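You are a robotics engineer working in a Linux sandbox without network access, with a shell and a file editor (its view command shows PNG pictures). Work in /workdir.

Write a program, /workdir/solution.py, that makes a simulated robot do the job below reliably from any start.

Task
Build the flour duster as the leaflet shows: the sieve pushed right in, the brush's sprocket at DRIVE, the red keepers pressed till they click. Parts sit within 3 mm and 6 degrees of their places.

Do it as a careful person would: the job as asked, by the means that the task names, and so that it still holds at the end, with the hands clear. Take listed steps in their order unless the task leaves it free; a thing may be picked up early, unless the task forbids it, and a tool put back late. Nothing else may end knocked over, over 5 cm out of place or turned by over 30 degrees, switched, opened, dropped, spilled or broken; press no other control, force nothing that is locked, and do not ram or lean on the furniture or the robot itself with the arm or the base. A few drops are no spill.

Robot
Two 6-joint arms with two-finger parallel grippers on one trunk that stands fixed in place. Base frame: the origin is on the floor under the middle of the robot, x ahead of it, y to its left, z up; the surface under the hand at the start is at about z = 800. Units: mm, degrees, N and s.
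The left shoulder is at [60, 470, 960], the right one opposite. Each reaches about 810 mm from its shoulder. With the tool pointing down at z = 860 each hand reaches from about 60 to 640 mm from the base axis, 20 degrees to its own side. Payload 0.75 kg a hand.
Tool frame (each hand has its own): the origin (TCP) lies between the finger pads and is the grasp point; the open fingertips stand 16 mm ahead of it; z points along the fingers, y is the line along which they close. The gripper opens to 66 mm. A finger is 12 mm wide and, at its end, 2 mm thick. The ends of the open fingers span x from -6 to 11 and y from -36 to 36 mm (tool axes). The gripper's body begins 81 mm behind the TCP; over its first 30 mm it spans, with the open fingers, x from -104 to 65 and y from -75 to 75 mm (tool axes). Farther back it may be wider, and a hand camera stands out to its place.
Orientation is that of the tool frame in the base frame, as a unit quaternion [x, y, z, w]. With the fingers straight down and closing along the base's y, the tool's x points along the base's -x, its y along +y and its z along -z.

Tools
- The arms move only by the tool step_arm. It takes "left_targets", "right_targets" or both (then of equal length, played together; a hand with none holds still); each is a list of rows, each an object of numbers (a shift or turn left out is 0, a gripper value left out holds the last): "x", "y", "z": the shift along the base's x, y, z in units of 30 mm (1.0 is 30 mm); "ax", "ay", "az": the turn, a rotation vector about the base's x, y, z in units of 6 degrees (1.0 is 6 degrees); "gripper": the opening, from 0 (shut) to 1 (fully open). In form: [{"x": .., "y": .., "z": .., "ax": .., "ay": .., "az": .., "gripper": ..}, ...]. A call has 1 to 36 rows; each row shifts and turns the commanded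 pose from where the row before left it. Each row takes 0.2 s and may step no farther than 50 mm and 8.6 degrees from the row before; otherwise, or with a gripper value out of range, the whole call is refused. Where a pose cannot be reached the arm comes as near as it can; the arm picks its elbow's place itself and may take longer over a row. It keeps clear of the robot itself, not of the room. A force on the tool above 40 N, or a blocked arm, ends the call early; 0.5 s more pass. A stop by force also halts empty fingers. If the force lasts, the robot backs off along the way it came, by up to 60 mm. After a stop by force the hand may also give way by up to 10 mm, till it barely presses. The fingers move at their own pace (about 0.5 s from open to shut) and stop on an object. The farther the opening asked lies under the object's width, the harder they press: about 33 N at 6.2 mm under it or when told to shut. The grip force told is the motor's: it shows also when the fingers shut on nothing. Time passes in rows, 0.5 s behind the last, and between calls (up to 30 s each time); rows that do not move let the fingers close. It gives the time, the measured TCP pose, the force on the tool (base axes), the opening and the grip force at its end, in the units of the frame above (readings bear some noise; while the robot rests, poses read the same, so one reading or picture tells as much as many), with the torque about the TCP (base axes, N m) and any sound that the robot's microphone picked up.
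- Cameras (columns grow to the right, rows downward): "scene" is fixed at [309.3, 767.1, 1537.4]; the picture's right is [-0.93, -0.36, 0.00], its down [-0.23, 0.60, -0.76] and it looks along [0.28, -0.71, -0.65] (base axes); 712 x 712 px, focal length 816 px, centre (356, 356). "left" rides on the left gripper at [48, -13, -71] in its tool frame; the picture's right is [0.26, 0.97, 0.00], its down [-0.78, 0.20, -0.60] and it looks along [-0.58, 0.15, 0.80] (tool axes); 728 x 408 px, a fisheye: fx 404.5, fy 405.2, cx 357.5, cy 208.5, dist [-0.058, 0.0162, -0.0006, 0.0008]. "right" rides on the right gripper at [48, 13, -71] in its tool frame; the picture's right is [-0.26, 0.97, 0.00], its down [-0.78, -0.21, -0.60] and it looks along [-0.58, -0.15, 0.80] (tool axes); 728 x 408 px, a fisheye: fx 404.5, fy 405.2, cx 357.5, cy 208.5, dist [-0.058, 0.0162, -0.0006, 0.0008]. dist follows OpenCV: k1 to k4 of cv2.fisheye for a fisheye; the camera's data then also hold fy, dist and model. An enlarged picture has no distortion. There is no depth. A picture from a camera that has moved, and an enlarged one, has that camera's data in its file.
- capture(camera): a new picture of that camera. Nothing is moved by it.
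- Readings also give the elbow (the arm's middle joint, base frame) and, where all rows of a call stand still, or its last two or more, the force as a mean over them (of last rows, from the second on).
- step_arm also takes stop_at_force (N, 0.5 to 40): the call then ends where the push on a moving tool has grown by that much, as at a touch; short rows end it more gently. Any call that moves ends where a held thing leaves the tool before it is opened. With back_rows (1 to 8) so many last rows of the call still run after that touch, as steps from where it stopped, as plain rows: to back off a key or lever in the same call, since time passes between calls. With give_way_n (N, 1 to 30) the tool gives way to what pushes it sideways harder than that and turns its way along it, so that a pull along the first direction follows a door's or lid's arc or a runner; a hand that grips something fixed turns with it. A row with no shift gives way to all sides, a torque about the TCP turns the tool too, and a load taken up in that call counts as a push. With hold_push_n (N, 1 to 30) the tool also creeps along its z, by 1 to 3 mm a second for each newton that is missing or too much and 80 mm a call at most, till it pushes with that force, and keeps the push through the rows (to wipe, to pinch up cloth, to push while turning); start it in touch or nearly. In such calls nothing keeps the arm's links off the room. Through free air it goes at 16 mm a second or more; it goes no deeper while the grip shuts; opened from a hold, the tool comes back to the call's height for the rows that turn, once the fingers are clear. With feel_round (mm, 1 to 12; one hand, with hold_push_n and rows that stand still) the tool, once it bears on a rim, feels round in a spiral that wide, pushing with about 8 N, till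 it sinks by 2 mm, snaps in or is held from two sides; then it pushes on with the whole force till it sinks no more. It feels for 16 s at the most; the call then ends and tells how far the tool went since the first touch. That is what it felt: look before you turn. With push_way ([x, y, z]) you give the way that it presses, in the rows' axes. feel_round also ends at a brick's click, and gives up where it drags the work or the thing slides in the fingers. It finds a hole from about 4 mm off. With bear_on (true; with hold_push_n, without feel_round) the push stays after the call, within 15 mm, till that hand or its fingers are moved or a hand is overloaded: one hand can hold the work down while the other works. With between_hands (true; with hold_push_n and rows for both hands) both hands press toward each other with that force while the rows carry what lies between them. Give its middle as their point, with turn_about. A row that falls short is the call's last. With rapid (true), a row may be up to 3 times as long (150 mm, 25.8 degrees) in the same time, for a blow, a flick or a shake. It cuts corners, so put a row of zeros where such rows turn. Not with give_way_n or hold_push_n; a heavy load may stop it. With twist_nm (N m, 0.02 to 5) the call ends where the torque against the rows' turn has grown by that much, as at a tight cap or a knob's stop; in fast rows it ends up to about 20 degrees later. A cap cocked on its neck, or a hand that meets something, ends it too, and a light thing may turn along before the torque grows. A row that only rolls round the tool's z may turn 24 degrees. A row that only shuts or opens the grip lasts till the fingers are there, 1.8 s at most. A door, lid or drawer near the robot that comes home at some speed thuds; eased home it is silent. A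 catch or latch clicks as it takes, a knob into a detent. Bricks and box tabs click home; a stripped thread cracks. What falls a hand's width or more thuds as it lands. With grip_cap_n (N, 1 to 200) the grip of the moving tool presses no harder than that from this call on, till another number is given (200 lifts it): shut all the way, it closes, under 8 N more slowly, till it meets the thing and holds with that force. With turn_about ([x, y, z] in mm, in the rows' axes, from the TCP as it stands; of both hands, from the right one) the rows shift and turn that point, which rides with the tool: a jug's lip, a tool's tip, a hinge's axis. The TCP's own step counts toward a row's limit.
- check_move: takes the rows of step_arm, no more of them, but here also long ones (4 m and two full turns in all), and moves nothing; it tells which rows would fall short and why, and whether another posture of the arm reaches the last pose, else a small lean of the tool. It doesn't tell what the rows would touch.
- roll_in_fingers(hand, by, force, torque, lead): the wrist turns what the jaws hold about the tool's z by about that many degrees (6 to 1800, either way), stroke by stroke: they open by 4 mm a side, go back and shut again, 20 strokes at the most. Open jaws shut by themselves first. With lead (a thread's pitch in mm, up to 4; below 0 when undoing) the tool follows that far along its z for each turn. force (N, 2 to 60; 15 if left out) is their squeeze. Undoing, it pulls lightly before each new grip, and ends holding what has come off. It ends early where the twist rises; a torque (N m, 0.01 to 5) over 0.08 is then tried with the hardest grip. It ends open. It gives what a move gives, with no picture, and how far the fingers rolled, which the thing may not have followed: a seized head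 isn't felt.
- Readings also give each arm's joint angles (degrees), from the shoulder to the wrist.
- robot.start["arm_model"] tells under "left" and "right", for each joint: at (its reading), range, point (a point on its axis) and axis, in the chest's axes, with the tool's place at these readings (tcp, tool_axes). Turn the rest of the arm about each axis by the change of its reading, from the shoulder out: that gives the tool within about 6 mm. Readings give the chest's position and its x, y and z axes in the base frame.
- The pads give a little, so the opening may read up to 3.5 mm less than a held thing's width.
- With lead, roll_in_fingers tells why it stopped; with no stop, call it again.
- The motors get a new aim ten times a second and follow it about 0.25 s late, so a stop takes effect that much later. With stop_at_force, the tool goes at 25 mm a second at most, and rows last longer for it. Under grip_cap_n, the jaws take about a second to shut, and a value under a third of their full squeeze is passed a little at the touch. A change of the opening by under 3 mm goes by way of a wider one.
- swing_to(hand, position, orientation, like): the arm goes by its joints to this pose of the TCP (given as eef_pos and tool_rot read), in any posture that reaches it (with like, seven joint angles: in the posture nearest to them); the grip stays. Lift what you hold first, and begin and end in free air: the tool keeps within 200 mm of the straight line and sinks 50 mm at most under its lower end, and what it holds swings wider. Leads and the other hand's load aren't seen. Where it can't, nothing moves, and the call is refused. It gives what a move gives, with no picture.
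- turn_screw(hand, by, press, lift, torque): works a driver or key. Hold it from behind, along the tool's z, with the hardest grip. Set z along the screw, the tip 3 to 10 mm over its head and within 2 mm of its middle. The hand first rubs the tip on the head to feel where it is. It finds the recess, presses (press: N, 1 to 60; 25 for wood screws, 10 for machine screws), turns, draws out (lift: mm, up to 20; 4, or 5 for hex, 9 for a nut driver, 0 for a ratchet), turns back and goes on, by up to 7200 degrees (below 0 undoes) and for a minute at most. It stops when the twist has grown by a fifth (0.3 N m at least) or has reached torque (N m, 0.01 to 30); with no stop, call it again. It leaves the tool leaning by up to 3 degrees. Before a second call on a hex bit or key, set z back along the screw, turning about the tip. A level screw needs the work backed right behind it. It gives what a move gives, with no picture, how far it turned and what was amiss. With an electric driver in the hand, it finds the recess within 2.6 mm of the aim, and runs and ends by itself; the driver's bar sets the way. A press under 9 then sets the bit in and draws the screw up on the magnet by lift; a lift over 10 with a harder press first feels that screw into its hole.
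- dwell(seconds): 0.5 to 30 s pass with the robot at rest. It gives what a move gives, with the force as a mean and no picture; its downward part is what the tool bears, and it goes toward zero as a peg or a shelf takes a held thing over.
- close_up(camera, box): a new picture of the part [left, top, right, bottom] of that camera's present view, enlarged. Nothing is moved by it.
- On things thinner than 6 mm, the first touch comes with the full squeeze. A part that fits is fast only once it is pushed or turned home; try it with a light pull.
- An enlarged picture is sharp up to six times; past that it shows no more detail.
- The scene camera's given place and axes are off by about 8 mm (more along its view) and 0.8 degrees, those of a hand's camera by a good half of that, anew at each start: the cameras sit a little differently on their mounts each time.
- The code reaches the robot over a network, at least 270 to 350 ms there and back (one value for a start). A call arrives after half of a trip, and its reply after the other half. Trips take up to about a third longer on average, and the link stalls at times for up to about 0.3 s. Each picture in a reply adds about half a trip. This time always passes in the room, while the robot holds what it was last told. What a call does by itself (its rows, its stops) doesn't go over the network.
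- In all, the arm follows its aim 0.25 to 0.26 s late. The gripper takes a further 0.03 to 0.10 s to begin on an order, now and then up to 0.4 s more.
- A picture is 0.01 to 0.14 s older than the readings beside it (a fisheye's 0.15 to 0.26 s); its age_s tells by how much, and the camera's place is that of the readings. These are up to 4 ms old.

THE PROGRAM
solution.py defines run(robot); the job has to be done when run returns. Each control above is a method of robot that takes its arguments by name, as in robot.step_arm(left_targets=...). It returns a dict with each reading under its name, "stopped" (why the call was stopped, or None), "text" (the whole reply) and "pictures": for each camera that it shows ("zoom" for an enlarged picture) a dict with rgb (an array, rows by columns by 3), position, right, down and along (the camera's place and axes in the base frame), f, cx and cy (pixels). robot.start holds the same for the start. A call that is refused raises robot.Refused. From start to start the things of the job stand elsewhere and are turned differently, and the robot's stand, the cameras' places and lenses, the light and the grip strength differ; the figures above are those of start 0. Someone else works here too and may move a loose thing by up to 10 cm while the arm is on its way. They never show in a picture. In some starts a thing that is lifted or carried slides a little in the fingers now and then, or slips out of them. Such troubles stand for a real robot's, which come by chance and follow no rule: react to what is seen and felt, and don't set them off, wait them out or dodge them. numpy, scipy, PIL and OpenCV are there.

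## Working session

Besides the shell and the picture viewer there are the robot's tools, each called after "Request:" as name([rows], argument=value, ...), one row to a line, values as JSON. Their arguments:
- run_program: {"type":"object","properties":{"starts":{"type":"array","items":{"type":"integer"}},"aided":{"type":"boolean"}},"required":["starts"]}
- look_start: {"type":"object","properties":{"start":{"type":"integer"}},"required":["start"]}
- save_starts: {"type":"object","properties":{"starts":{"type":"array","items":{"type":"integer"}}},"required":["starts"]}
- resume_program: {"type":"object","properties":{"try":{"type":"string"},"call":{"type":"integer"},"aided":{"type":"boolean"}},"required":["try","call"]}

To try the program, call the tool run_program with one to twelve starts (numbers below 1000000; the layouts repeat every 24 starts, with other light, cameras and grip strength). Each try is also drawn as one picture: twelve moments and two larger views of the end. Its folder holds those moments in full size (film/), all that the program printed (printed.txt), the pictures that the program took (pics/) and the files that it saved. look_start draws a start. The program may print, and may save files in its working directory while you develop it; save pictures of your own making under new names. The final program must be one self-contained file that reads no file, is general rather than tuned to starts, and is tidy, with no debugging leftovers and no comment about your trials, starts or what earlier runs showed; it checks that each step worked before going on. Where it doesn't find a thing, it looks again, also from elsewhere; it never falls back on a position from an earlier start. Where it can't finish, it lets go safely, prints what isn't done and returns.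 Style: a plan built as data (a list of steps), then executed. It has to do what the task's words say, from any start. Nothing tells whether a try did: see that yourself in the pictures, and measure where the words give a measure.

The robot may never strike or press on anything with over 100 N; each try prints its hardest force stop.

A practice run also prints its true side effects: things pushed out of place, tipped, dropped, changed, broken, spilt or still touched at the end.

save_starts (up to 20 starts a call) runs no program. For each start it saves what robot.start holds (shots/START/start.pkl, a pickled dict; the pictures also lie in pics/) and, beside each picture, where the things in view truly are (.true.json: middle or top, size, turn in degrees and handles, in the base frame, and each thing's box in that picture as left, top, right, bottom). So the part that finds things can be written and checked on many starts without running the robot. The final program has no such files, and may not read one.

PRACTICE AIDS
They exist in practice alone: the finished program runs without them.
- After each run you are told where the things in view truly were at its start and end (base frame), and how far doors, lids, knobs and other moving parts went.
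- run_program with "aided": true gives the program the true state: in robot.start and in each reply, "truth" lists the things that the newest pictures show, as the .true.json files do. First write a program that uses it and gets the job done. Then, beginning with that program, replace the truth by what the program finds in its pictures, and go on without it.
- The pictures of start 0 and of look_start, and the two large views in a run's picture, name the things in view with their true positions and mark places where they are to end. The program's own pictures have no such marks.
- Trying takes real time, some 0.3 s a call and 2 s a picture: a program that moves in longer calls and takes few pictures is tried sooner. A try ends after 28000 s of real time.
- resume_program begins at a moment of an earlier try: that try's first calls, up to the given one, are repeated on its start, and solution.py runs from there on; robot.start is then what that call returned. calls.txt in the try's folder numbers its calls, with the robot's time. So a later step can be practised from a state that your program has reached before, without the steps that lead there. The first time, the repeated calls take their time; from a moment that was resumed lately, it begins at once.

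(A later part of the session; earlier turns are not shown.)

```bash
cd /workdir; ls; ls runs | tail -20; wc -l src/*; awk 'length>120 {print FILENAME": "FNR": "length}' src/*.py
```

```text
dev
mont.py
ov.py
pics
runs
shots
solution.py
src
start0
v
051_start204
051_start205
051_start206
051_start207
051_start208
051_start209
052_start204
053_start204
054_start202
054_start208
054_start209
054_start210
054_start211
054_start212
054_start213
054_start214
054_start215
054_start216
054_start217
054_start218
   210 src/a_geometry.py
   147 src/b_models.py
   386 src/c_vision.py
   251 src/d_arm.py
   418 src/e_world.py
   750 src/f_skills.py
    50 src/g_main.py
     6 src/head.txt
  2218 total
src/a_geometry.py: 198: 123
src/b_models.py: 11: 123
src/b_models.py: 54: 122
src/b_models.py: 90: 121
src/b_models.py: 135: 123
src/b_models.py: 142: 121
src/b_models.py: 145: 124
src/c_vision.py: 93: 124
src/c_vision.py: 96: 125
src/c_vision.py: 151: 125
src/c_vision.py: 315: 128
src/d_arm.py: 104: 122
src/d_arm.py: 172: 123
src/e_world.py: 157: 123
src/e_world.py: 239: 121
src/e_world.py: 259: 122
src/e_world.py: 262: 122
src/f_skills.py: 54: 122
src/f_skills.py: 89: 121
src/f_skills.py: 105: 123
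src/f_skills.py: 106: 125
src/f_skills.py: 149: 124
src/f_skills.py: 218: 125
src/f_skills.py: 345: 125
src/f_skills.py: 386: 125
src/f_skills.py: 490: 123
src/f_skills.py: 507: 124
src/f_skills.py: 643: 122
src/f_skills.py: 727: 123
```

```bash
cd /workdir; grep "PRINT\|FORCED\|Error" runs/054_start208/trace.txt | cut -c1-200; echo ------; grep "PRINT\|FORCED\|Error" runs/054_start217/trace.txt | cut -c1-200; echo -----; grep "PRINT\|FORCED\|Error" runs/054_start215/trace.txt | cut -c1-200
```

```text
[109 252s] FORCED DROP bearing 7 10 (504.8 142.5 88.5 y45.3 t0.3)
[112 256s] PRINT seat the bearing opposite DRIVE: forced drop
[174 381s] PRINT seat the bearing at DRIVE: there is no way to put the bearing aside
[200 446s] PRINT seat the bearing at DRIVE: there is no way to put the bearing aside
[226 499s] PRINT seat the bearing at DRIVE: there is no way to put the bearing aside
[253 562s] PRINT seat the bearing at DRIVE: there is no way to put the bearing aside
[299 662s] PRINT seat the bearing at DRIVE: there is no way to put the bearing aside
[327 727s] PRINT seat the bearing at DRIVE: there is no way to put the bearing aside
[354 788s] PRINT seat the bearing at DRIVE: there is no way to put the bearing aside
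[396 881s] PRINT seat the bearing at DRIVE: there is no way to put the bearing aside
[398 888s] PRINT Not done: seat the bearing at DRIVE
------
[206 487s] PRINT put the lid on: the lid has shifted in the fingers
[227 532s] PRINT put the lid on: the right arm did not get there: stopped in row 8 (right hand): the held thing left the tool; the commanded pose is now the measured one
[253 590s] FORCED DROP lid 10 10 (404.6 67.5 116.8 y33.0 t0.3)
[256 594s] PRINT put the lid on: forced drop
[302 673s] PRINT put the lid on: the trough cannot be made out
[367 788s] PRINT put the lid on: the trough cannot be made out
[449 924s] PRINT put the lid on: the trough cannot be made out
[521 1031s] PRINT put the lid on: the trough cannot be made out
[586 1137s] PRINT put the lid on: the trough cannot be made out
[588 1140s] PRINT Not done: put the lid on
-----
[100 223s] FORCED DROP sieve 15 15 (307.0 149.2 37.7 y-144.0 t0.5)
[103 228s] PRINT push the sieve in: forced drop
[165 349s] FORCED DROP bearing 13 24 (444.2 113.3 116.9 y149.1 t19.6)
[168 353s] PRINT seat the bearing at DRIVE: forced drop
[224 459s] PRINT seat the bearing at DRIVE: the bearing is nowhere to be seen
[279 573s] PRINT seat the bearing at DRIVE: the bearing is nowhere to be seen
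[335 681s] PRINT seat the bearing at DRIVE: the bearing is nowhere to be seen
[390 785s] PRINT seat the bearing at DRIVE: the bearing is nowhere to be seen
[445 888s] PRINT seat the bearing at DRIVE: the bearing is nowhere to be seen
[500 987s] PRINT seat the bearing at DRIVE: the bearing is nowhere to be seen
[555 1087s] PRINT seat the bearing at DRIVE: the bearing is nowhere to be seen
[557 1095s] PRINT Not done: seat the bearing at DRIVE
```

```bash
cd /workdir; sed -n 1,400p src/f_skills.py
```

```text
from e_world import *
# ---------------------------------------------------------------- handling the parts

# seat: the part's pose in the trough. out: the way back out of it, in the trough's axes. The part is measured at
# hover, lined up at ready, has entered after the places of inside and is pushed on to home: these are offsets from
# the seat; what is laid in is not pushed. slack: how well it must be lined up. spare: how much the fingers
# open to let go. watched: from how many sides the other hand's camera looks on; with none, the hand's own does.
Fitting = collections.namedtuple('Fitting', 'part seat out hover ready inside home slack spare watched')
Sighting = collections.namedtuple('Sighting', 'pose ray')
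Move = collections.namedtuple('Move', 'arm grip goal')

WORK = (385.0, 50.0, -146.0)
BEFORE = 38
OUTLINE = Solid([box(-120, 120, -60, 60, 0, 88)], step=10)
FOREGROUND = Solid([box(-90, 90, -165, 0, 0, 88)], step=10)


def fused(sightings):
    """The pose that agrees best with sightings from several sides, each trusted little along its ray."""
    base = sightings[0].pose
    weights = [np.eye(3) - 0.97 * np.outer(ray, ray) for _, ray in sightings]
    place = np.linalg.solve(sum(weights), sum(weight @ T[:3, 3] for weight, (T, _) in zip(weights, sightings)))
    return pose(rot(np.mean([rotvec(T @ inverse(base)) for T, _ in sightings], 0)) @ base[:3, :3], place)


class Builder(World):
    def __init__(self, robot, fittings):
        super().__init__(robot)
        self.fittings, self.work, self.reserved = fittings, flat(*WORK[:2], TABLE, WORK[2]), []
        self.trough_doubted, self.waiting = False, []

    # ---- choosing grips and places

    def holder(self, thing):
        return next((arm for arm in self.arms if arm.load is thing), None)

    def assembly(self, fitting):
        """The trough and all that is in it by the time of a fitting, in the trough's frame."""
        earlier = itertools.takewhile(lambda other: other is not fitting, self.fittings)
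        return [(TROUGH.solid, np.eye(4))] + [(other.part.solid, other.seat) for other in earlier]

    def enters(self, fitting, twin, grip, margin=None):
        """Whether the hand has room to put a part in with this grip, and to let go."""
        if margin is None:
            margin = 2 if fitting.part is BEARING else 0.5
        end = shift(z=max(fitting.home[2], 0)) @ fitting.seat @ twin @ grip.pose
        return clearance(hand_at(end, grip.width + 2.5), self.assembly(fitting), max(margin, 0.5)) >= margin

    def has_room(self, thing, T, grip, margin):
        """Whether the open hand has room round a thing that lies at T."""
        hand, itself = hand_at(T @ grip.pose, grip.opening), [] if self.holder(thing) else [(thing.part.solid, T)]
        palm = [(SLIM_PALM, T @ grip.pose @ shift(z=z)) for z in (0, -BEFORE)]
        return (corners_of(hand)[:, 2].min() > TABLE + 0.5
                and clearance(hand, itself + [(ROOMY_BOARD if margin > 1 else BOARD, S) for S in self.boards], 0.5) >= 0.5
                and clearance(palm, self.fence) >= max(2 * margin, 1)
                and clearance(hand, [other.solid for other in self.loose(thing)], margin) >= margin)

    def moves(self, thing, goals, costs, margin, grips=None):
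        """Moves that take a thing to one of these poses, the easiest first."""
        holder, ranked, grips = self.holder(thing), [], grips or thing.part.grips
        if holder:
            grips = [Grip(inverse(holder.hold), holder.width + 1.5, min(holder.width + 10, WIDE), 0)]
        poses = np.array([grip.pose for grip in grips])
        for arm in [holder] if holder else self.arms:
            taking = np.zeros(1) if holder else arm.strain(thing.pose @ poses) + [thing.cost(grip) for grip in grips]
            usable = (index for index in np.argsort(taking) if taking[index] < np.inf
                      and (holder or self.has_room(thing, thing.pose, grips[index], margin)))
            for index in itertools.islice(usable, 60):
                total = taking[index] + arm.strain(goals @ poses[index]) + costs
                ranked += [(total[row], Move(arm, grips[index], row))
                           for row in np.argsort(total)[:200] if total[row] < np.inf]
        return [move for _, move in sorted(ranked, key=first)]

    def askew(self, thing):
        """Grips that meet a small part at an angle; it turns between the pads."""
        turned = []
        for angle, grip in itertools.product((-36, -24, -12, 12, 24, 36), thing.part.grips * (thing.part in SMALL)):
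            pads, R = apply(grip.pose, PAD), rot(thing.pose[2, :3] * angle)
            turned.append(Grip(pose(R, pads - R @ pads) @ grip.pose, grip.width, grip.opening + abs(angle) / 4,
                               grip.cost + (angle / 18) ** 2))
        return turned

    def within_reach(self, thing):
        return bool(self.moves(thing, thing.pose[None], np.zeros(1), 5))

    def move_in(self, thing, fitting):
        """A move that fits the thing straight away, if there is one. Its goal is the twin to be used."""
        twins = thing.part.twins
        seats = np.array([shift(z=8) @ self.trough.pose @ shift(*fitting.ready) @ fitting.seat @ twin for twin in twins])
        return next((move._replace(goal=twins[move.goal]) for move in self.moves(thing, seats, np.zeros(len(seats)), 2)
                     if self.enters(fitting, twins[move.goal], move.grip, 0.5 if move.arm.load else None)), None)

    def onward(self, part, places, fitting):
        """How much trouble it will be to fit a part from each of these poses."""
        trouble = np.full(len(places), np.inf)
        upright = np.array([grip.pose for grip in part.grips if grip.pose[2, 2] < -0.6 and grip.cost < 5][::3])
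        final = [(grip, twin) for grip in part.grips if grip.pose[2, 2] < -0.6 for twin in part.twins]
        for arm in self.arms:
            strains = arm.strain(np.array([self.work @ fitting.seat @ twin @ grip.pose for grip, twin in final]))
            ranked = sorted(zip(strains + [grip.cost for grip, _ in final], final), key=first)
            good = list(itertools.islice(((cost, grip.pose) for cost, (grip, twin) in ranked
                                          if cost < np.inf and self.enters(fitting, twin, grip)), 5))
            if good:
                far = np.linalg.norm(places[:, :2, 3] - arm.shoulder[:2], axis=1) / 100
                direct = (arm.strain(places[:, None] @ np.array([T for _, T in good])) + [cost for cost, _ in good]).min(1)
                trouble = np.min([trouble, direct, 16 + far + arm.strain(places[:, None] @ upright).min(1), 45 + 3 * far], 0)
        return trouble

    def barred_to(self, thing):
        """Where a thing is not to lie. The room before the trough's front is kept for the sieve, till that is in."""
        kept = any(other.part is SIEVE and other.seat is None and other is not thing for other in self.things)
        return [entry for entry in self.reserved if kept or entry[0] is not FOREGROUND]

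    def move_aside(self, thing, fitting):
        """A move that sets the thing down out of the way, where it is easier to fit from, if there is one.
        With no fitting it is set down just as it is held."""
        part, solid, holder = thing.part, thing.part.solid, self.holder(thing)
        rests = part.rests if thing.pose[2, 2] < 0.6 else part.rests[:1]
        rotations = turns(rests, 15) if fitting else turns([thing.pose[:3, :3]], 30)
        lying = np.array([pose(R, (*-(R @ solid.middle)[:2], -(solid.corners @ R[2]).min())) for R in rotations])
        spots = np.array([shift(x, y, TABLE) for x in range(265, 640, 35) for y in range(-420, 520, 35)])
        places = (spots[:, None] @ lying).reshape(-1, 4, 4)
        filling = np.array(list(itertools.product(*(np.linspace(low, high, int((high - low) / 25) + 2)
                                                    for low, high in zip(solid.low, solid.high)))))
        covered = filling @ places[:, :3, :3].swapaxes(1, 2) + places[:, None, :3, 3]
        taken = self.obstacles(thing) + self.barred_to(thing) + self.fence
        free = np.minimum(self.free_at(covered, taken), self.inset(covered)).min(1)
        places, covered, free = places[free > 18], covered[free > 18], free[free > 18]
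        costs = np.linalg.norm(places[:, :3, 3] - thing.pose[:3, 3], axis=1) / 150 + np.maximum(30 - free, 0) / 2
        costs += np.maximum(90 - self.free_at(covered, self.fence).min(1), 0) / 12
        costs += 3 * (np.abs(places[:, 2, 1]) > 0.9)
        for earlier in thing.rested:
            alike = np.abs(places[:, :3, :3] - earlier[:3, :3]).max((1, 2)) < 0.5
            costs += 8 * alike * (np.linalg.norm(places[:, :3, 3] - earlier[:3, 3], axis=1) < 60)
        if fitting:
            costs += self.onward(part, places, fitting)
        if holder:
            raised = np.minimum(sunk(places @ inverse(holder.hold), holder.width + 16), 8 if fitting else 25)
            places[:, 2, 3], costs = places[:, 2, 3] + raised, costs + 3 * raised
        for margin, grips in ((5, None), (5, self.askew(thing)), (0.5, part.grips + self.askew(thing))):
            for move in self.moves(thing, places, costs, margin, grips):
                if self.has_room(thing, places[move.goal], move.grip, 8):
                    return move._replace(goal=places[move.goal])
        return self.move_aside(thing, None) if fitting and holder else None

    def blockers(self, thing):
        """The hand at the grip that the fewest things keep it from, and those things."""
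        others, ranked = [other for other in self.loose(thing) if other.seat is None], []
        for arm, grip, _ in self.moves(thing, thing.pose[None], np.zeros(1), -np.inf, thing.part.grips + self.askew(thing)):
            hand = hand_at(thing.pose @ grip.pose, grip.opening)
            near = [other for other in others if clearance(hand, [other.solid], 6) < 6]
            if near and not any(other in self.waiting for other in near):
                ranked.append((len(near) + len(ranked) / 50, hand, near))
        if not ranked:
            raise Setback('no hand can take the %s' % thing.name)
        return min(ranked, key=first)[1:]

    # ---- taking and setting down

    def take(self, thing, arm, grip):
        """Has a last look at a thing from just before the fingers, and grips it."""
        self.travel(arm, thing.pose @ grip.pose @ shift(z=-BEFORE), grip.opening)
        part = thing.part
        picture = self.picture(arm, around(thing.middle, part.solid.radius + 10), thing)
        T, edges = free_fit(part.solid, picture, thing.pose, (2.5, 3, 4, 4) if part in SMALL else (3, 3, 1.5, 1.5), 3)
        moved, _ = gap(part.tidy(T) @ grip.pose, thing.pose @ grip.pose)
        if rating(part, picture, T, edges) < 1.1 and edges < 0.45 or moved > 9:
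            raise Setback('the %s is not where it was' % thing.name)
        self.put(thing, thing.way_up(picture, part.tidy(T)))
        if thing.pose[:3, 2] @ T[:3, 2] < 0:
            raise Setback('the %s is the other way up' % thing.name)
        self.close_on(thing, arm, grip)

    def close_on(self, thing, arm, grip):
        """Goes in with the open fingers, unless they land on something, and shuts them."""
        target = thing.pose @ grip.pose
        before = target @ shift(z=-20)
        room = (grip.opening - grip.width) / 2

        def arrived(within):
            ahead, aside, short = arm.miss(target) @ target[:3, :3]
            return abs(aside) < room + 2 and (np.hypot(ahead, short) < within if thing.part in SMALL else short < 9)

        for attempt in range(3):
            if room < 4 or attempt:
                arm.home_in(before, target[:3, 2], target[:3, :3], (3, 0.7, 6))
            else:
                arm.go(before)
                arm.reach(before, 2)
            arm.go(target, pace=7, pressing=True)
            if arrived(10):
                arm.push = np.zeros(6)
                arm.reach(target @ shift(z=0.5), 1.3, 2)
                if arrived(3.5 + attempt / 2):
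                    break
            arm.go(before)
        else:
            thing.misses[grip.width] += 1
            arm.balked.append(arm.backward(target) - arm.offsets)
            arm.go(before @ shift(z=-15))
            raise Setback('the fingers do not get round the %s' % thing.name)
        miss = inverse(arm.tcp) @ target
        miss[1, 3] = 0
        arm.jaws(0)
        axes = np.vstack([grip.pose[:3, :3], -grip.pose[:3, :3]])
        square = axes[axes[:, 1].argmax()] if thing.part in SMALL else Y
        if not -4.5 < arm.width - grip.width < 2.5 + angle_between(square, Y) / 2.5:
            thing.misses[grip.width] += 1
            self.release(arm, grip.opening)
            raise Setback('the fingers missed the %s' % thing.name)
        turned = pose(rot(np.degrees(np.cross(square, Y)) * (arm.width < grip.width + 0.5)))
        arm.hold = miss @ shift(*PAD) @ turned @ shift(*-PAD) @ inverse(grip.pose)
        arm.load, arm.gripped, arm.setbacks = thing, arm.width, 0

    def lift(self, arm):
        """Raises what is held; a sieve that lies under the trough's front wall is first drawn out."""
        solid, T = arm.load.part.solid, arm.tcp @ arm.hold
        if arm.load.part is SIEVE and clearance([(solid, shift(z=z) @ T) for z in (5, 10, 16, 22)], [self.trough.solid]) < 0:
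            within = apply(inverse(self.trough.pose) @ T, solid.corners)[:, 1].max() + 40
            arm.go(shift(*self.front * np.clip(within, 0, 80)) @ arm.tcp, pace=6)
        arm.go(shift(z=22) @ arm.tcp)

    def release(self, arm, opening, back=35):
        """Opens the fingers and draws them back."""
        if arm.load:
            self.put(arm.load, arm.tcp @ arm.hold)
        arm.load = None
        arm.jaws(opening)
        arm.go(arm.tcp @ shift(z=-back))

    def measure_hold(self, arm, picture=None, doubt=(1.5, 0.6, 1.5, 1.5, 4, 1.5)):
        """Measures how the thing lies in the fingers: it may have slid, or swung round the line between the pads.
        Gives whether it could be made out."""
        thing, pads = arm.load, arm.tcp @ shift(*PAD)
        if arm.emptied:
            raise Setback('the %s has slipped out of the fingers' % thing.name)
        thing.pose = arm.tcp @ arm.hold
        picture = picture or self.picture(arm, around(thing.middle, thing.part.solid.radius + 15), thing)
        T, edges = close_fit(thing.part.solid, picture, thing.pose, doubt, pads)
        for angles in ((-15, 0, 15), (-60, -45, -30, 30, 45, 60)):
            other, match = best_of(fit(thing.part.solid, picture, pads @ turn(Y, angle) @ inverse(pads) @ thing.pose,
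                                       np.maximum(doubt, (5, 1, 5, 3, 7, 3)), pads, 48) for angle in angles)
            if match > edges + 0.05 + 0.002 * gap(T, other)[1]:
                T, edges = other, match
            if edges > 0.38:
                break
        if edges > 0.25:
            thing.pose = thing.part.tidy(T)
            arm.hold = inverse(arm.tcp) @ thing.pose
        return edges > 0.25

    def set_down(self, arm, place):
        thing = arm.load
        self.travel(arm, shift(z=18) @ place @ inverse(arm.hold))
        if arm.setbacks < 4:
            self.measure_hold(arm)
        target = place @ inverse(arm.hold)
        if sunk(target) > 4 or arm.strain(shift(z=sunk(target)) @ target) == np.inf:
            raise Setback('the %s has shifted in the fingers' % thing.name)
        target = shift(z=sunk(target)) @ target
        arm.reach(shift(z=10) @ target, 3)
        arm.go(shift(z=-0.5) @ target, pace=4, pressing=True)
        if arm.miss(target)[2] < -2.5:
            arm.go(shift(z=arm.miss(target)[2]) @ arm.tcp, pace=4, pressing=True)
        arm.relax()
        thing.rested.append(place)
        down = arm.tcp
        self.release(arm, arm.width + 12)
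        if thing.part in SMALL:
            self.shed(thing, arm, down)

    def clinging(self, thing, arm):
        """Whether a thing still hangs on one of the fingers after it was let go."""
        hanging = [arm.tcp @ shift(y=side * (arm.width - arm.gripped) / 2) @ arm.hold for side in (1, -1)]
        solids = [(thing.part.solid, T) for T in (thing.pose, *hanging)]
        picture = self.picture(arm, np.vstack([corners_of(solids), around(thing.middle, 30)]), thing)
        lying = max(track(thing.part, picture, thing.pose, (2.5, 3, 4, 4), 2)[0], SURE)
        found = [track(thing.part, picture, T, (1.5, 1.5, 5, 5), 2) for T in hanging]
        return any(score > lying and gap(T, guess)[0] < 10 for (score, T), guess in zip(found, hanging))

    def shed(self, thing, arm, down):
        """A thing that clings to a finger is taken down to the table again, squeezed and let go anew."""
        for opening in (arm.width, WIDE) * 3:
            if not self.clinging(thing, arm):
                return
            arm.go(shift(z=3) @ down)
            arm.jaws(0)
            arm.jaws(opening)
            arm.go(down @ shift(z=-35))
        raise Setback('the %s clings to a finger' % thing.name)

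    def put_aside(self, thing, fitting):
        move = self.move_aside(thing, fitting)
        if move is None and not self.holder(thing):
            self.free_up(thing)
            self.examine(thing)
            move = self.move_aside(thing, fitting)
        if move and not move.arm.load:
            self.take(thing, move.arm, move.grip)
            self.lift(move.arm)
            if gap(move.arm.hold, inverse(move.grip.pose))[1] > 8:
                thing.pose = move.arm.tcp @ move.arm.hold
                move = self.move_aside(thing, fitting)
        if move is None:
            raise Setback('there is no way to put the %s aside' % thing.name)
        self.set_down(move.arm, move.goal)

    def fitting_of(self, thing):
        return next(fitting for fitting in self.fittings if fitting.part is thing.part)

    def free_up(self, thing):
        """Clears away what keeps the hands from a thing."""
        hand, blockers = self.blockers(thing)
        reserved, waiting = self.reserved, self.waiting
        self.reserved, self.waiting = reserved + hand, waiting + [thing]
        try:
            for other in sorted(blockers, key=lambda other: other is not self.trough):
                self.examine(other)
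                if other is self.trough:
                    self.slide_trough(self.haul_path(self.stands_clear_of(hand + [thing.solid])))
                else:
                    self.put_aside(other, self.fitting_of(other))
        finally:
            self.reserved, self.waiting = reserved, waiting

    # ---- bringing the trough within reach

    def haul_path(self, goals):
        """Trough poses from where it stands to one of these (x, y, heading), clear of the boards and of most parts."""
        start = np.array([*self.trough.pose[:2, 3], heading(self.trough.pose[:, 0])])
        fitted = [thing for thing in self.things if thing.seat is not None]
        obstacles = [(apply(T, solid.skin[::len(solid.skin) // 70 + 1])[:, :2], solid is BOARD)
                     for solid, T in self.obstacles(self.trough, *fitted)]
        chance, best = np.random.default_rng(0), (np.inf,)
        for trial in range(500):
            goal = np.array(goals[trial % len(goals)], float)
            goal[2] = start[2] + wrap(goal[2] - start[2])
            via = start + (goal - start) * np.r_[[chance.uniform(0.3, 1)] * 2, chance.uniform(0, 1)]
            via += chance.normal(size=3) * (15, 30, 25) * chance.uniform(0, 1) * min(norm(goal - start) / 150, 1)
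            legs = [(a, b, norm((b - a) * (1, 1, 2.2))) for a, b in ((start, via), (via, goal))]
            path = np.vstack([np.linspace(a, b, int(length / 12) + 2)[1:] for a, b, length in legs])
            c, s = np.cos(np.radians(path[:, 2:])), np.sin(np.radians(path[:, 2:]))
            reach = 120 * np.abs(c[:, 0]) + 60 * np.abs(s[:, 0])
            cost = sum(length for _, _, length in legs) / 100 + norm(goal[:2] - goals[0][:2]) / 12
            cost += np.maximum(reach - 10 - self.inset(path), 0).max() + np.maximum(self.inset(path) + reach - 540, 0).mean()
            for points, board in obstacles:
                dx, dy = points[:, 0] - path[:, :1], points[:, 1] - path[:, 1:2]
                apart = np.maximum(np.abs(dx * c + dy * s) - 120, np.abs(dy * c - dx * s) - 60).min(1)
                cost += (np.maximum(16 - apart, 0) ** 2).sum() / 100 if board else 2.0 * (apart.min() < 14)
            best = min(best, (cost, trial, path))
        return [flat(x, y, TABLE, yaw) for x, y, yaw in best[2]]

    def stroke(self, path):
        """The grip that takes the trough farthest along a path, as a move whose goal is that much of the path."""
        poses, ranked = np.array([self.trough.pose] + path), []
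        for arm in self.arms:
            strains = arm.strain(poses[:, None] @ np.array([grip.pose for grip in TROUGH.grips]))
            for grip, strain in zip(TROUGH.grips, strains.T):
                steps = int(np.cumprod(strain < np.inf).sum()) - 1
                steps = min(steps, 7 if grip.cost > 2 else 14 if grip.cost else steps)
                if steps > 0:
                    ranked.append((strain[0] + strain[:steps + 1].mean() + 2 * self.trough.cost(grip) - 0.7 * steps,
                                   Move(arm, grip, path[:steps])))
        for _, move in sorted(ranked, key=first):
            if self.has_room(self.trough, self.trough.pose, move.grip, 1):
                return move
        raise Setback('no hand can take the trough')

    def slide_trough(self, path):
        """Slides the trough along a path as far as one grip takes it."""
        arm, grip, stretch = self.stroke(path)
        self.take(self.trough, arm, grip)
        try:
            arm.follow([T @ grip.pose for T in stretch], pressing=True)
            for _ in range(2):
                if max(gap(arm.tcp, stretch[-1] @ grip.pose)) > 4 and norm(arm.force) < 25:
                    arm.go(stretch[-1] @ grip.pose, pressing=True)
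            arm.relax()
        finally:
            self.release(arm, grip.opening)
        self.examine(self.trough)

    def stands_clear_of(self, solids):
        """The nearest stands (x, y, heading) for the trough that keep it well away from these solids."""
        here, ranked = self.trough.pose, []
        others = [thing.solid for thing in self.loose(self.trough) if thing.seat is None] + [(BOARD, T) for T in self.boards]
        for dx, dy in itertools.product(range(-160, 161, 20), repeat=2):
            there = shift(dx, dy) @ here
            if clearance([(OUTLINE, there)], solids, 20) >= 20 and self.inset(apply(there, OUTLINE.corners)).min() > 0:
                crowded = sum(clearance([(OUTLINE, there)], [other], 12) < 12 for other in others)
                ranked.append((np.hypot(dx, dy) + dx / 2 + 150 * crowded, np.r_[there[:2, 3], heading(here[:, 0])]))
        if not ranked:
            raise Setback('the trough cannot make way')
        return [stand for _, stand in sorted(ranked, key=first)[:3]]

    def in_way(self, thing):
        """Whether a part lies in the trough's way, or would be shut off from the hands by it."""
        if clearance([thing.solid], self.barred_to(thing), 12) < 12:
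            return True
        if thing.part not in SMALL:
```

```bash
cd /workdir; sed -n 400,760p src/f_skills.py; cat src/g_main.py
```

```text
        if thing.part not in SMALL:
            return False
        now = self.trough.pose
        self.put(self.trough, self.work)
        shut_off = not self.within_reach(thing)
        self.put(self.trough, now)
        return shut_off and self.within_reach(thing)

    def take_stock(self):
        """Finds what has been lost from sight, and after a setback the trough anew."""
        if self.trough_doubted:
            self.examine(self.trough)
            self.trough_doubted = False
        self.survey(self.things)

    def bring_trough(self):
        """Slides the trough to where both hands reach it, after clearing its way and the room before its front."""
        self.take_stock()
        middle = np.array(WORK) + X * max(128 - self.inset(np.array(WORK)), 0)
        goals = [middle + (dx, dy, 0) for dx in (0, -10, 15) for dy in (0, -30, -15, 15, 30)]
        for _ in range(16):
            path = self.haul_path(goals)
            self.work, goals = path[-1], [np.r_[path[-1][:2, 3], WORK[2]]]
            self.reserved = [(OUTLINE, T) for T in path[::-2]] + [(FOREGROUND, self.work)]
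            held = [arm.load for arm in self.arms if arm.load]
            in_way = [thing for thing in self.loose(self.trough) if thing.seat is None and self.in_way(thing)]
            if held or in_way:
                thing = (held or sorted(in_way, key=lambda thing: thing.pose[0, 3]))[0]
                if not held:
                    self.examine(thing)
                if held or self.in_way(thing):
                    self.put_aside(thing, self.fitting_of(thing))
            elif self.trough.near(self.work, 14, 7):
                self.work = self.trough.pose
                return
            else:
                self.slide_trough(path)
        raise Setback('the trough does not come')

    def keep_trough(self):
        """Brings the trough back if it has got away from its stand."""
        self.take_stock()
        if not self.trough.near(self.work, 35, 12):
            self.bring_trough()

    # ---- fitting

    def view_of_trough(self, camera, thing, fitting, shoves=(0,)):
        """A picture of a thing at the trough, in which the trough is measured and then counts as hiding it.
        shoves: how far the trough may have been pushed back."""
        mouth = self.trough.pose @ shift(fitting.seat[0, 3], 0, 70)
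        points = np.vstack([around(mouth[:3, 3], thing.part.solid.radius + 30), corners_of([thing.solid])])
        picture = self.picture(camera, points, thing, self.trough)
        hiders = picture.hiders
        picture.hiders = hiders + [thing.solid]
        T, edges = best_of(close_fit(TROUGH.solid, picture, levelled(self.trough.pose) @ shift(y=shove),
                                     (2.5, 2.5, 1, 0.25, 0.25, 1.5 if shove else 0.7), mouth) for shove in shoves)
        if edges < 0.25:
            raise Setback('the trough is not where it was')
        self.put(self.trough, T)
        picture.hiders = hiders + [self.trough.solid]
        return picture

    def tool_at(self, arm, fitting, twin, offset):
        return self.trough.pose @ shift(*offset) @ fitting.seat @ twin @ inverse(arm.hold)

    def watch(self, arms, thing, distance, rays=()):
        """Takes a hand's camera to where it sees most of a thing at the trough, from another side than these rays."""
        mouth = apply(self.trough.pose, (0, 0, 60))
        place = thing.middle if thing.part.solid.radius < 50 else (thing.middle + mouth) / 2
        ranked = []
        for rank, (arm, T) in enumerate(itertools.islice(self.viewpoints(self.trough, arms, place, distance, 75), 40)):
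            eye, hiders = apply(T @ arm.fix, arm.lens.camera[:3, 3]), hand_at(T, WIDE)[:2]
            hiders += self.other(arm).solids()[:3] if self.other(arm).load else []
            cost = rank / 8 + sum(12 * max(unit(place - eye) @ self.trough.pose[:3, :3] @ ray, 0) ** 4 for ray in rays)
            for weight, (solid, S), others in ((14, thing.solid, [self.trough.solid]), (5, self.trough.solid, [])):
                points = apply(S, solid.points[solid.edges_seen(apply(inverse(S), eye), 100)])
                seen = arm.lens.shows(arm.lens.project(apply(inverse(T @ arm.fix), points)), 10)
                for hider, H in hiders + others:
                    seen &= ~hider.hides(apply(inverse(H), points), apply(inverse(H), eye), 1)
                cost -= weight * seen.mean()
            ranked.append((cost, arm, T))
        for _, arm, T in sorted(ranked, key=first):
            if self.gets_past(arm, T):
                self.travel(arm, T, WIDE)
                return arm
        raise Setback('no hand finds a place to look from')

    def sighting(self, thing, camera):
        """The thing's pose and the direction in which it is seen, in the trough's frame."""
        return Sighting(inverse(self.trough.pose) @ thing.pose, unit(thing.middle - camera.eye) @ self.trough.pose[:3, :3])

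    def line_up(self, arm, fitting, twin):
        """Holds a part before its place and measures both in the same pictures. Gives the camera."""
        thing, camera = arm.load, arm
        doubt = (2.5, 2.5, 2.5, 1.5, 4, 1.5) if fitting.watched else (1.5, 0.6, 1.5, 1.5, 4, 1.5)
        for _ in range(3):
            hover, sightings = self.tool_at(arm, fitting, twin, fitting.hover), []
            self.travel(arm, hover)
            thing.pose = arm.tcp @ arm.hold
            for _ in range(max(fitting.watched, 1)):
                if fitting.watched:
                    camera = self.watch([self.other(arm)], thing, 290, [ray for _, ray in sightings])
                if not self.measure_hold(arm, self.view_of_trough(camera, thing, fitting), doubt):
                    raise Setback('the %s cannot be made out in the fingers' % thing.name)
                sightings.append(self.sighting(thing, camera))
            arm.hold = inverse(arm.tcp) @ thing.part.tidy(self.trough.pose @ fused(sightings))
            if (not self.enters(fitting, twin, Grip(inverse(arm.hold), arm.width + 1.3, 0, 0), -1.5 * bool(fitting.watched))
                    or arm.strain(self.tool_at(arm, fitting, twin, fitting.ready)) == np.inf):
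                raise Setback('the %s has shifted in the fingers' % thing.name)
            if max(gap(hover, self.tool_at(arm, fitting, twin, fitting.hover))) < 14:
                return camera
        raise Setback('the %s does not lie still in the fingers' % thing.name)

    def enter(self, arm, fitting, twin, camera):
        """Puts the part's tip into its place; if it bears on the rim, it feels its way in."""
        thing, way = arm.load, -self.trough.pose[:3, :3] @ fitting.out
        ready = self.tool_at(arm, fitting, twin, fitting.ready)

        def lag():
            return arm.miss(self.tool_at(arm, fitting, twin, fitting.inside[-1])) @ way

        arm.home_in(ready, way, self.trough.pose[:3, :3], fitting.slack)
        try:
            start = shift(*way * (arm.miss(ready) @ way)) @ arm.tcp
            path = [shift(*self.trough.pose[:3, :3] @ np.subtract(at, fitting.ready)) @ start for at in fitting.inside]
            arm.go(*path, pace=5, pressing=True)
            if thing.part is SIEVE:
                thing.pose = arm.tcp @ arm.hold
                self.view_of_trough(camera, thing, fitting, (0, 8, 16, 24, 32))
            elif 5 < lag() < 10:
                arm.go(path[-1], pace=5, pressing=True)
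            if lag() > 6 and thing.part in SMALL:
                arm.feel_in(way)
            if lag() > 6:
                raise Setback('the %s does not go in' % thing.name)
        except Setback:
            arm.relax()
            arm.go(shift(*way * (arm.miss(ready) @ way - 15)) @ arm.tcp, pace=6)
            raise

    def press_home(self, arm, fitting, twin):
        """Pushes on, harder each time, till the part is home or clicks, and lets go."""
        thing, way = arm.load, -self.trough.pose[:3, :3] @ fitting.out
        home, seated = (self.tool_at(arm, fitting, twin, at) for at in (fitting.home, (0, 0, 0)))
        home = shift(*way * (arm.miss(home) @ way)) @ arm.tcp
        with contextlib.suppress(Setback):
            for _ in range(5 if thing.part is KEEPER else 3):
                arm.go(home, pace=5, pressing=True)
                if self.clicked() if thing.part is KEEPER else min(arm.miss(seated) @ way, arm.miss(home) @ way) < 1.8:
                    break
            arm.relax(keep=thing.part is KEEPER)
        self.leave(arm, fitting, twin)
        if thing.part is KEEPER:
            thing.latched, self.link.heard = self.clicked(), []

    def lay_in(self, arm, fitting, twin):
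        """Lines a part up over its place, takes it straight down as far as is safe, and lets it sink in."""
        ready, axes = self.tool_at(arm, fitting, twin, fitting.ready), self.trough.pose[:3, :3]
        for _ in range(3):
            if arm.home_in(ready, -Z, axes, fitting.slack):
                for at in fitting.inside:
                    arm.go(shift(z=min(arm.miss(self.tool_at(arm, fitting, twin, at))[2], 0)) @ arm.tcp, pace=4)
                if not fitting.inside or (np.abs(arm.miss(ready) @ axes)[:2] < 1.4).all():
                    return self.leave(arm, fitting, twin)
                arm.go(shift(z=22) @ arm.tcp)
        raise Setback('the %s cannot be held steady over its place' % arm.load.name)

    def leave(self, arm, fitting, twin):
        """Lets go of a part that is in."""
        if arm.emptied:
            raise Setback('the %s has slipped out of the fingers' % arm.load.name)
        arm.load.seat = fitting.seat @ twin
        self.release(arm, arm.width + fitting.spare, 50)
        self.put(self.trough, self.trough.pose)

    def clicked(self):
        return self.link.heard[-1:] in (['snap'], ['click'])

    def listen(self):
        """After a pop no keeper counts as clicked in any more."""
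        for thing in self.things:
            thing.latched &= 'pop' not in self.link.heard
        self.link.heard = []

    def inspect(self, thing, fitting, camera):
        """Measures a fitted part. Gives a sighting, if it is there."""
        picture = self.view_of_trough(camera, thing, fitting, (0, 8, 16) if thing.part is SIEVE else (0,))
        solid, seated = thing.solid
        about = pose(self.trough.pose[:3, :3], thing.middle)
        doubt = (1.5, 4, 0.8, 0.7, 0.5, 0.7) if thing.part is SIEVE else (1.5, 1.5, 4, 3.5, 1.5, 1.5)
        T, edges = best_of(close_fit(solid, picture, shift(*about[:3, :3] @ fitting.out * short) @ seated, doubt, about)
                           for short in (0, 4, 9, 16))
        if edges < 0.28 and thing.part is BRUSH:
            T, edges = best_of(close_fit(solid, picture, seated @ perch, (2.5, *doubt[1:]), about) for perch in PERCHES)
        thing.pose = thing.part.tidy(T)
        return [self.sighting(thing, camera)] if edges > 0.28 and tinted(thing.part, picture, T) > 0.35 else []

    def insert(self, fitting):
        """Takes a part, if need be by way of the table, and puts it in. Gives the camera that sees it there."""
        spare = [thing for thing in self.things if thing.part is fitting.part and thing.seat is None]
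        thing = max(spare, key=lambda thing: (bool(self.holder(thing)), self.within_reach(thing), thing.pose[1, 3]))
        self.listen()
        for _ in range(5):
            self.keep_trough()
            holder = self.holder(thing)
            if not holder:
                camera = self.examine(thing)
                if thing.part is BRUSH and thing.near(self.trough.pose @ fitting.seat, 42, 15):
                    self.view_of_trough(camera, thing, fitting)
                    return self.centre_brush(thing, fitting)
            move = None if holder and holder.setbacks > 1 else self.move_in(thing, fitting)
            if move:
                arm, grip, twin = move
                if not holder:
                    self.take(thing, arm, grip)
                    self.lift(arm)
                camera = self.line_up(arm, fitting, twin)
                if thing.part in LAID:
                    self.lay_in(arm, fitting, twin)
                else:
                    self.enter(arm, fitting, twin, camera)
                    self.press_home(arm, fitting, twin)
                return camera
            self.put_aside(thing, fitting)
        raise Setback('the %s cannot be brought into a good grip' % thing.name)

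    def press_again(self, thing, fitting):
        """Grips a fitted part anew and presses it home; a keeper is eased out first, so that it clicks again."""
        twin = inverse(fitting.seat) @ thing.seat
        for arm, grip, _ in self.moves(thing, np.array([self.trough.pose @ thing.seat]), np.zeros(1), 0.5):
            if self.enters(fitting, twin, grip):
                self.listen()
                self.take(thing, arm, grip)
                if thing.part is KEEPER:
                    arm.go(shift(z=5) @ arm.tcp, pace=5)
                self.press_home(arm, fitting, twin)
                return
        raise Setback('no hand can press the %s home' % thing.name)

    def centre_brush(self, thing, fitting):
        """Takes the brush by its sprocket and slides it along till its shoulders are between the bearings."""
        seats = np.array([self.trough.pose @ fitting.seat])
        moves = [move for margin in (3, 1.5, 0) for move in self.moves(thing, seats, np.zeros(1), margin, SPROCKET_GRIPS)]
        if not moves:
            raise Setback('no hand reaches the sprocket')
        arm, grip, _ = moves[0]
        seen = inverse(self.trough.pose) @ thing.pose
        self.travel(arm, thing.pose @ grip.pose @ shift(z=-BEFORE), grip.opening)
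        self.view_of_trough(arm, thing, fitting)
        thing.pose = self.trough.pose @ seen
        self.close_on(thing, arm, grip)
        along = self.trough.pose[:3, 0] * -np.sign(seen[0, 3])
        goal = shift(*along * abs(seen[0, 3])) @ arm.tcp
        for _ in range(4):
            if arm.miss(goal) @ along > 0.7:
                arm.go(goal, pace=2, pressing=True)
        self.leave(arm, fitting._replace(spare=12), np.eye(4))

    def occupant(self, fitting):
        fitted = (thing for thing in self.things if thing.seat is not None)
        return next((thing for thing in fitted if gap(thing.seat, fitting.seat)[0] < 1), None)

    def fit(self, fitting):
        """Puts a part in, unless it is there already, and makes sure that it sits."""
        self.keep_trough()
        camera = None if self.occupant(fitting) else self.insert(fitting)
        thing = self.occupant(fitting)
        for _ in range(3):
            short, aside = self.verdict(thing, fitting, camera)
            self.listen()
            if short < 1.8 and aside < 2.5 and (thing.latched or thing.part is not KEEPER):
                thing.pose = self.trough.pose @ thing.seat
                return
            if thing.part is BRUSH and short < 18 and aside < 22:
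                self.centre_brush(thing, fitting)
            elif aside < (7 if thing.part is SIEVE else 2.5) and thing.part not in LAID:
                self.press_again(thing, fitting)
            else:
                thing.seat = None
                break
            camera = None
        if thing.part is not BRUSH:
            thing.seat = None
        raise Setback('the %s does not sit in its place' % thing.name)

    def verdict(self, thing, fitting, camera):
        """A fitted part's misfit; a bad one is borne out by a look from another side."""
        sightings, rays, short, aside = [], [], 0, np.inf
        while len(sightings) <= max(fitting.watched, 1) and len(rays) < 4 and (short > 1.8 or aside > 2.5):
            camera = camera or self.watch(self.arms, thing, 150 + 1.2 * thing.part.solid.radius, rays)
            sightings += self.inspect(thing, fitting, camera)
            rays, camera = rays + [self.sighting(thing, camera).ray], None
            if len(sightings) >= max(fitting.watched, 1):
                short, aside = self.misfit(thing, fitting, fused(sightings))
        return short, aside

    def secure(self, keepers, lid):
        """If a keeper has popped out since it clicked: the lid off, the keepers in again, the lid on."""
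        self.listen()
        self.take_stock()
        if not all(self.occupant(fitting) and self.occupant(fitting).latched for fitting in keepers):
            cover = next(thing for thing in self.things if thing.part is lid.part)
            if cover.seat is not None or self.holder(cover) or gap(cover.pose, self.trough.pose @ lid.seat)[0] < 40:
                cover.seat = None
                if not self.holder(cover):
                    self.examine(cover)
                self.put_aside(cover, lid)
            for fitting in keepers:
                self.fit(fitting)
        self.fit(lid)
        if not all(self.occupant(fitting).latched for fitting in keepers):
            raise Setback('a keeper has popped out')

    def misfit(self, thing, fitting, T):
        """How far a part at T in the trough stands short of its seat, and how far it is off otherwise."""
        solid, thing.pose = thing.part.solid, self.trough.pose @ T
        miss = apply(T, solid.middle) - apply(thing.seat, solid.middle)
        askew = angle_between(T[:3, 0], thing.seat[:3, 0]) if thing.part.round else gap(T, thing.seat)[1]
        return miss @ fitting.out, max(norm(np.cross(miss, fitting.out)), askew / 1.6)

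    def lose(self, arm):
        """Notes that a hand is empty. A part that has fallen right over its place is looked for there first."""
        thing, fell = arm.load, inverse(self.trough.pose) @ arm.tcp @ arm.hold
        due = next((fitting for fitting in self.fittings if not self.occupant(fitting)), self.fittings[-1])
        thing.pose, thing.strayed, arm.load = None, True, None
        for seat in [due.seat @ twin for twin in thing.part.twins if due.part is thing.part]:
            if norm((fell - seat)[:2, 3]) < 0.6 * thing.part.solid.radius and angle_between(fell[:3, 0], seat[:3, 0]) < 20:
                thing.seat, thing.pose = seat, self.trough.pose @ seat

    def recover(self):
        """After a setback: notes what is still in the fingers."""
        self.trough_doubted = True
        for arm in self.arms:
            with contextlib.suppress(Setback):
                arm.send([{'x': 0.0}])
                if arm.load and arm.emptied:
                    self.lose(arm)
                elif arm.load:
                    arm.load.pose, arm.setbacks = arm.tcp @ arm.hold, arm.setbacks + 1

    def give_up(self):
        """Sets down what the hands hold and takes them away."""
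        for _ in range(3):
            try:
                for arm in self.arms:
                    if arm.load:
                        self.put_aside(arm.load, None)
                return self.stand_clear()
            except TROUBLES:
                self.recover()
from f_skills import *
# ---------------------------------------------------------------- the plan

SIEVE_IN = Fitting(SIEVE, shift(0, -23.7, 29.5), -Y, (0, -92, 10), (0, -75, 6), [(0, -71, -1.5), (0, -42, -1.5)],
                   (0, 3, -0.5), (1.3, 4, 1.3), 10, 1)
BEARINGS_IN = [Fitting(BEARING, shift(x, 0, 42.3), Z, (-x / 4, 0, 100), Z * 50, [Z * 32], Z * -4, (0.4, 0.4, 4), 6, 0)
               for x in (-94, 94)]
BRUSH_IN = Fitting(BRUSH, shift(0, 0, 56.3), Z, Z * 62, Z * 35.5, [], Z * 32, (0.7, 2, 3.5), 4, 2)
KEEPERS_IN = [Fitting(KEEPER, shift(x, 0, 60.5), Z, (-x / 4, 0, 82), Z * 32, [Z * 14], Z * -5, (0.4, 0.4, 4), 6, 0)
              for x in (-94, 94)]
LID_ON = Fitting(LID, shift(0, 0, 80), Z, Z * 38, Z * 20, [Z * 9], Z * 0, (0.7, 0.6, 5), 12, 2)
FITTINGS = [SIEVE_IN, *BEARINGS_IN, BRUSH_IN, *KEEPERS_IN, LID_ON]

PLAN = [
    ('align the left camera', lambda job: job.align_camera(job.left)),
    ('align the right camera', lambda job: job.align_camera(job.right)),
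    ('measure the arms', lambda job: job.measure_arms()),
    ('find the parts', lambda job: job.find_parts()),
    ('bring the trough within reach', lambda job: job.bring_trough()),
    ('push the sieve in', lambda job: job.fit(SIEVE_IN)),
    ('seat the bearing opposite DRIVE', lambda job: job.fit(BEARINGS_IN[0])),
    ('seat the bearing at DRIVE', lambda job: job.fit(BEARINGS_IN[1])),
    ('lay the brush in', lambda job: job.fit(BRUSH_IN)),
    ('click in the keeper opposite DRIVE', lambda job: job.fit(KEEPERS_IN[0])),
    ('click in the keeper at DRIVE', lambda job: job.fit(KEEPERS_IN[1])),
    ('check that the sieve is still right in', lambda job: job.fit(SIEVE_IN)),
    ('put the lid on', lambda job: job.secure(KEEPERS_IN, LID_ON)),
    ('take the hands away', lambda job: job.stand_clear()),
]


def carry_out(job, name, step, tries=12):
    for _ in range(tries):
        try:
            step(job)
            return True
        except TROUBLES as trouble:
            print('%s: %s' % (name, trouble))
            job.recover()
    return False


def run(robot):
    job = Builder(robot, FITTINGS)
    for done, (name, step) in enumerate(PLAN):
        if not carry_out(job, name, step):
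            job.give_up()
            print('Not done: ' + ', '.join(name for name, _ in PLAN[done:]))
            return
    print('The flour duster is built.')
```

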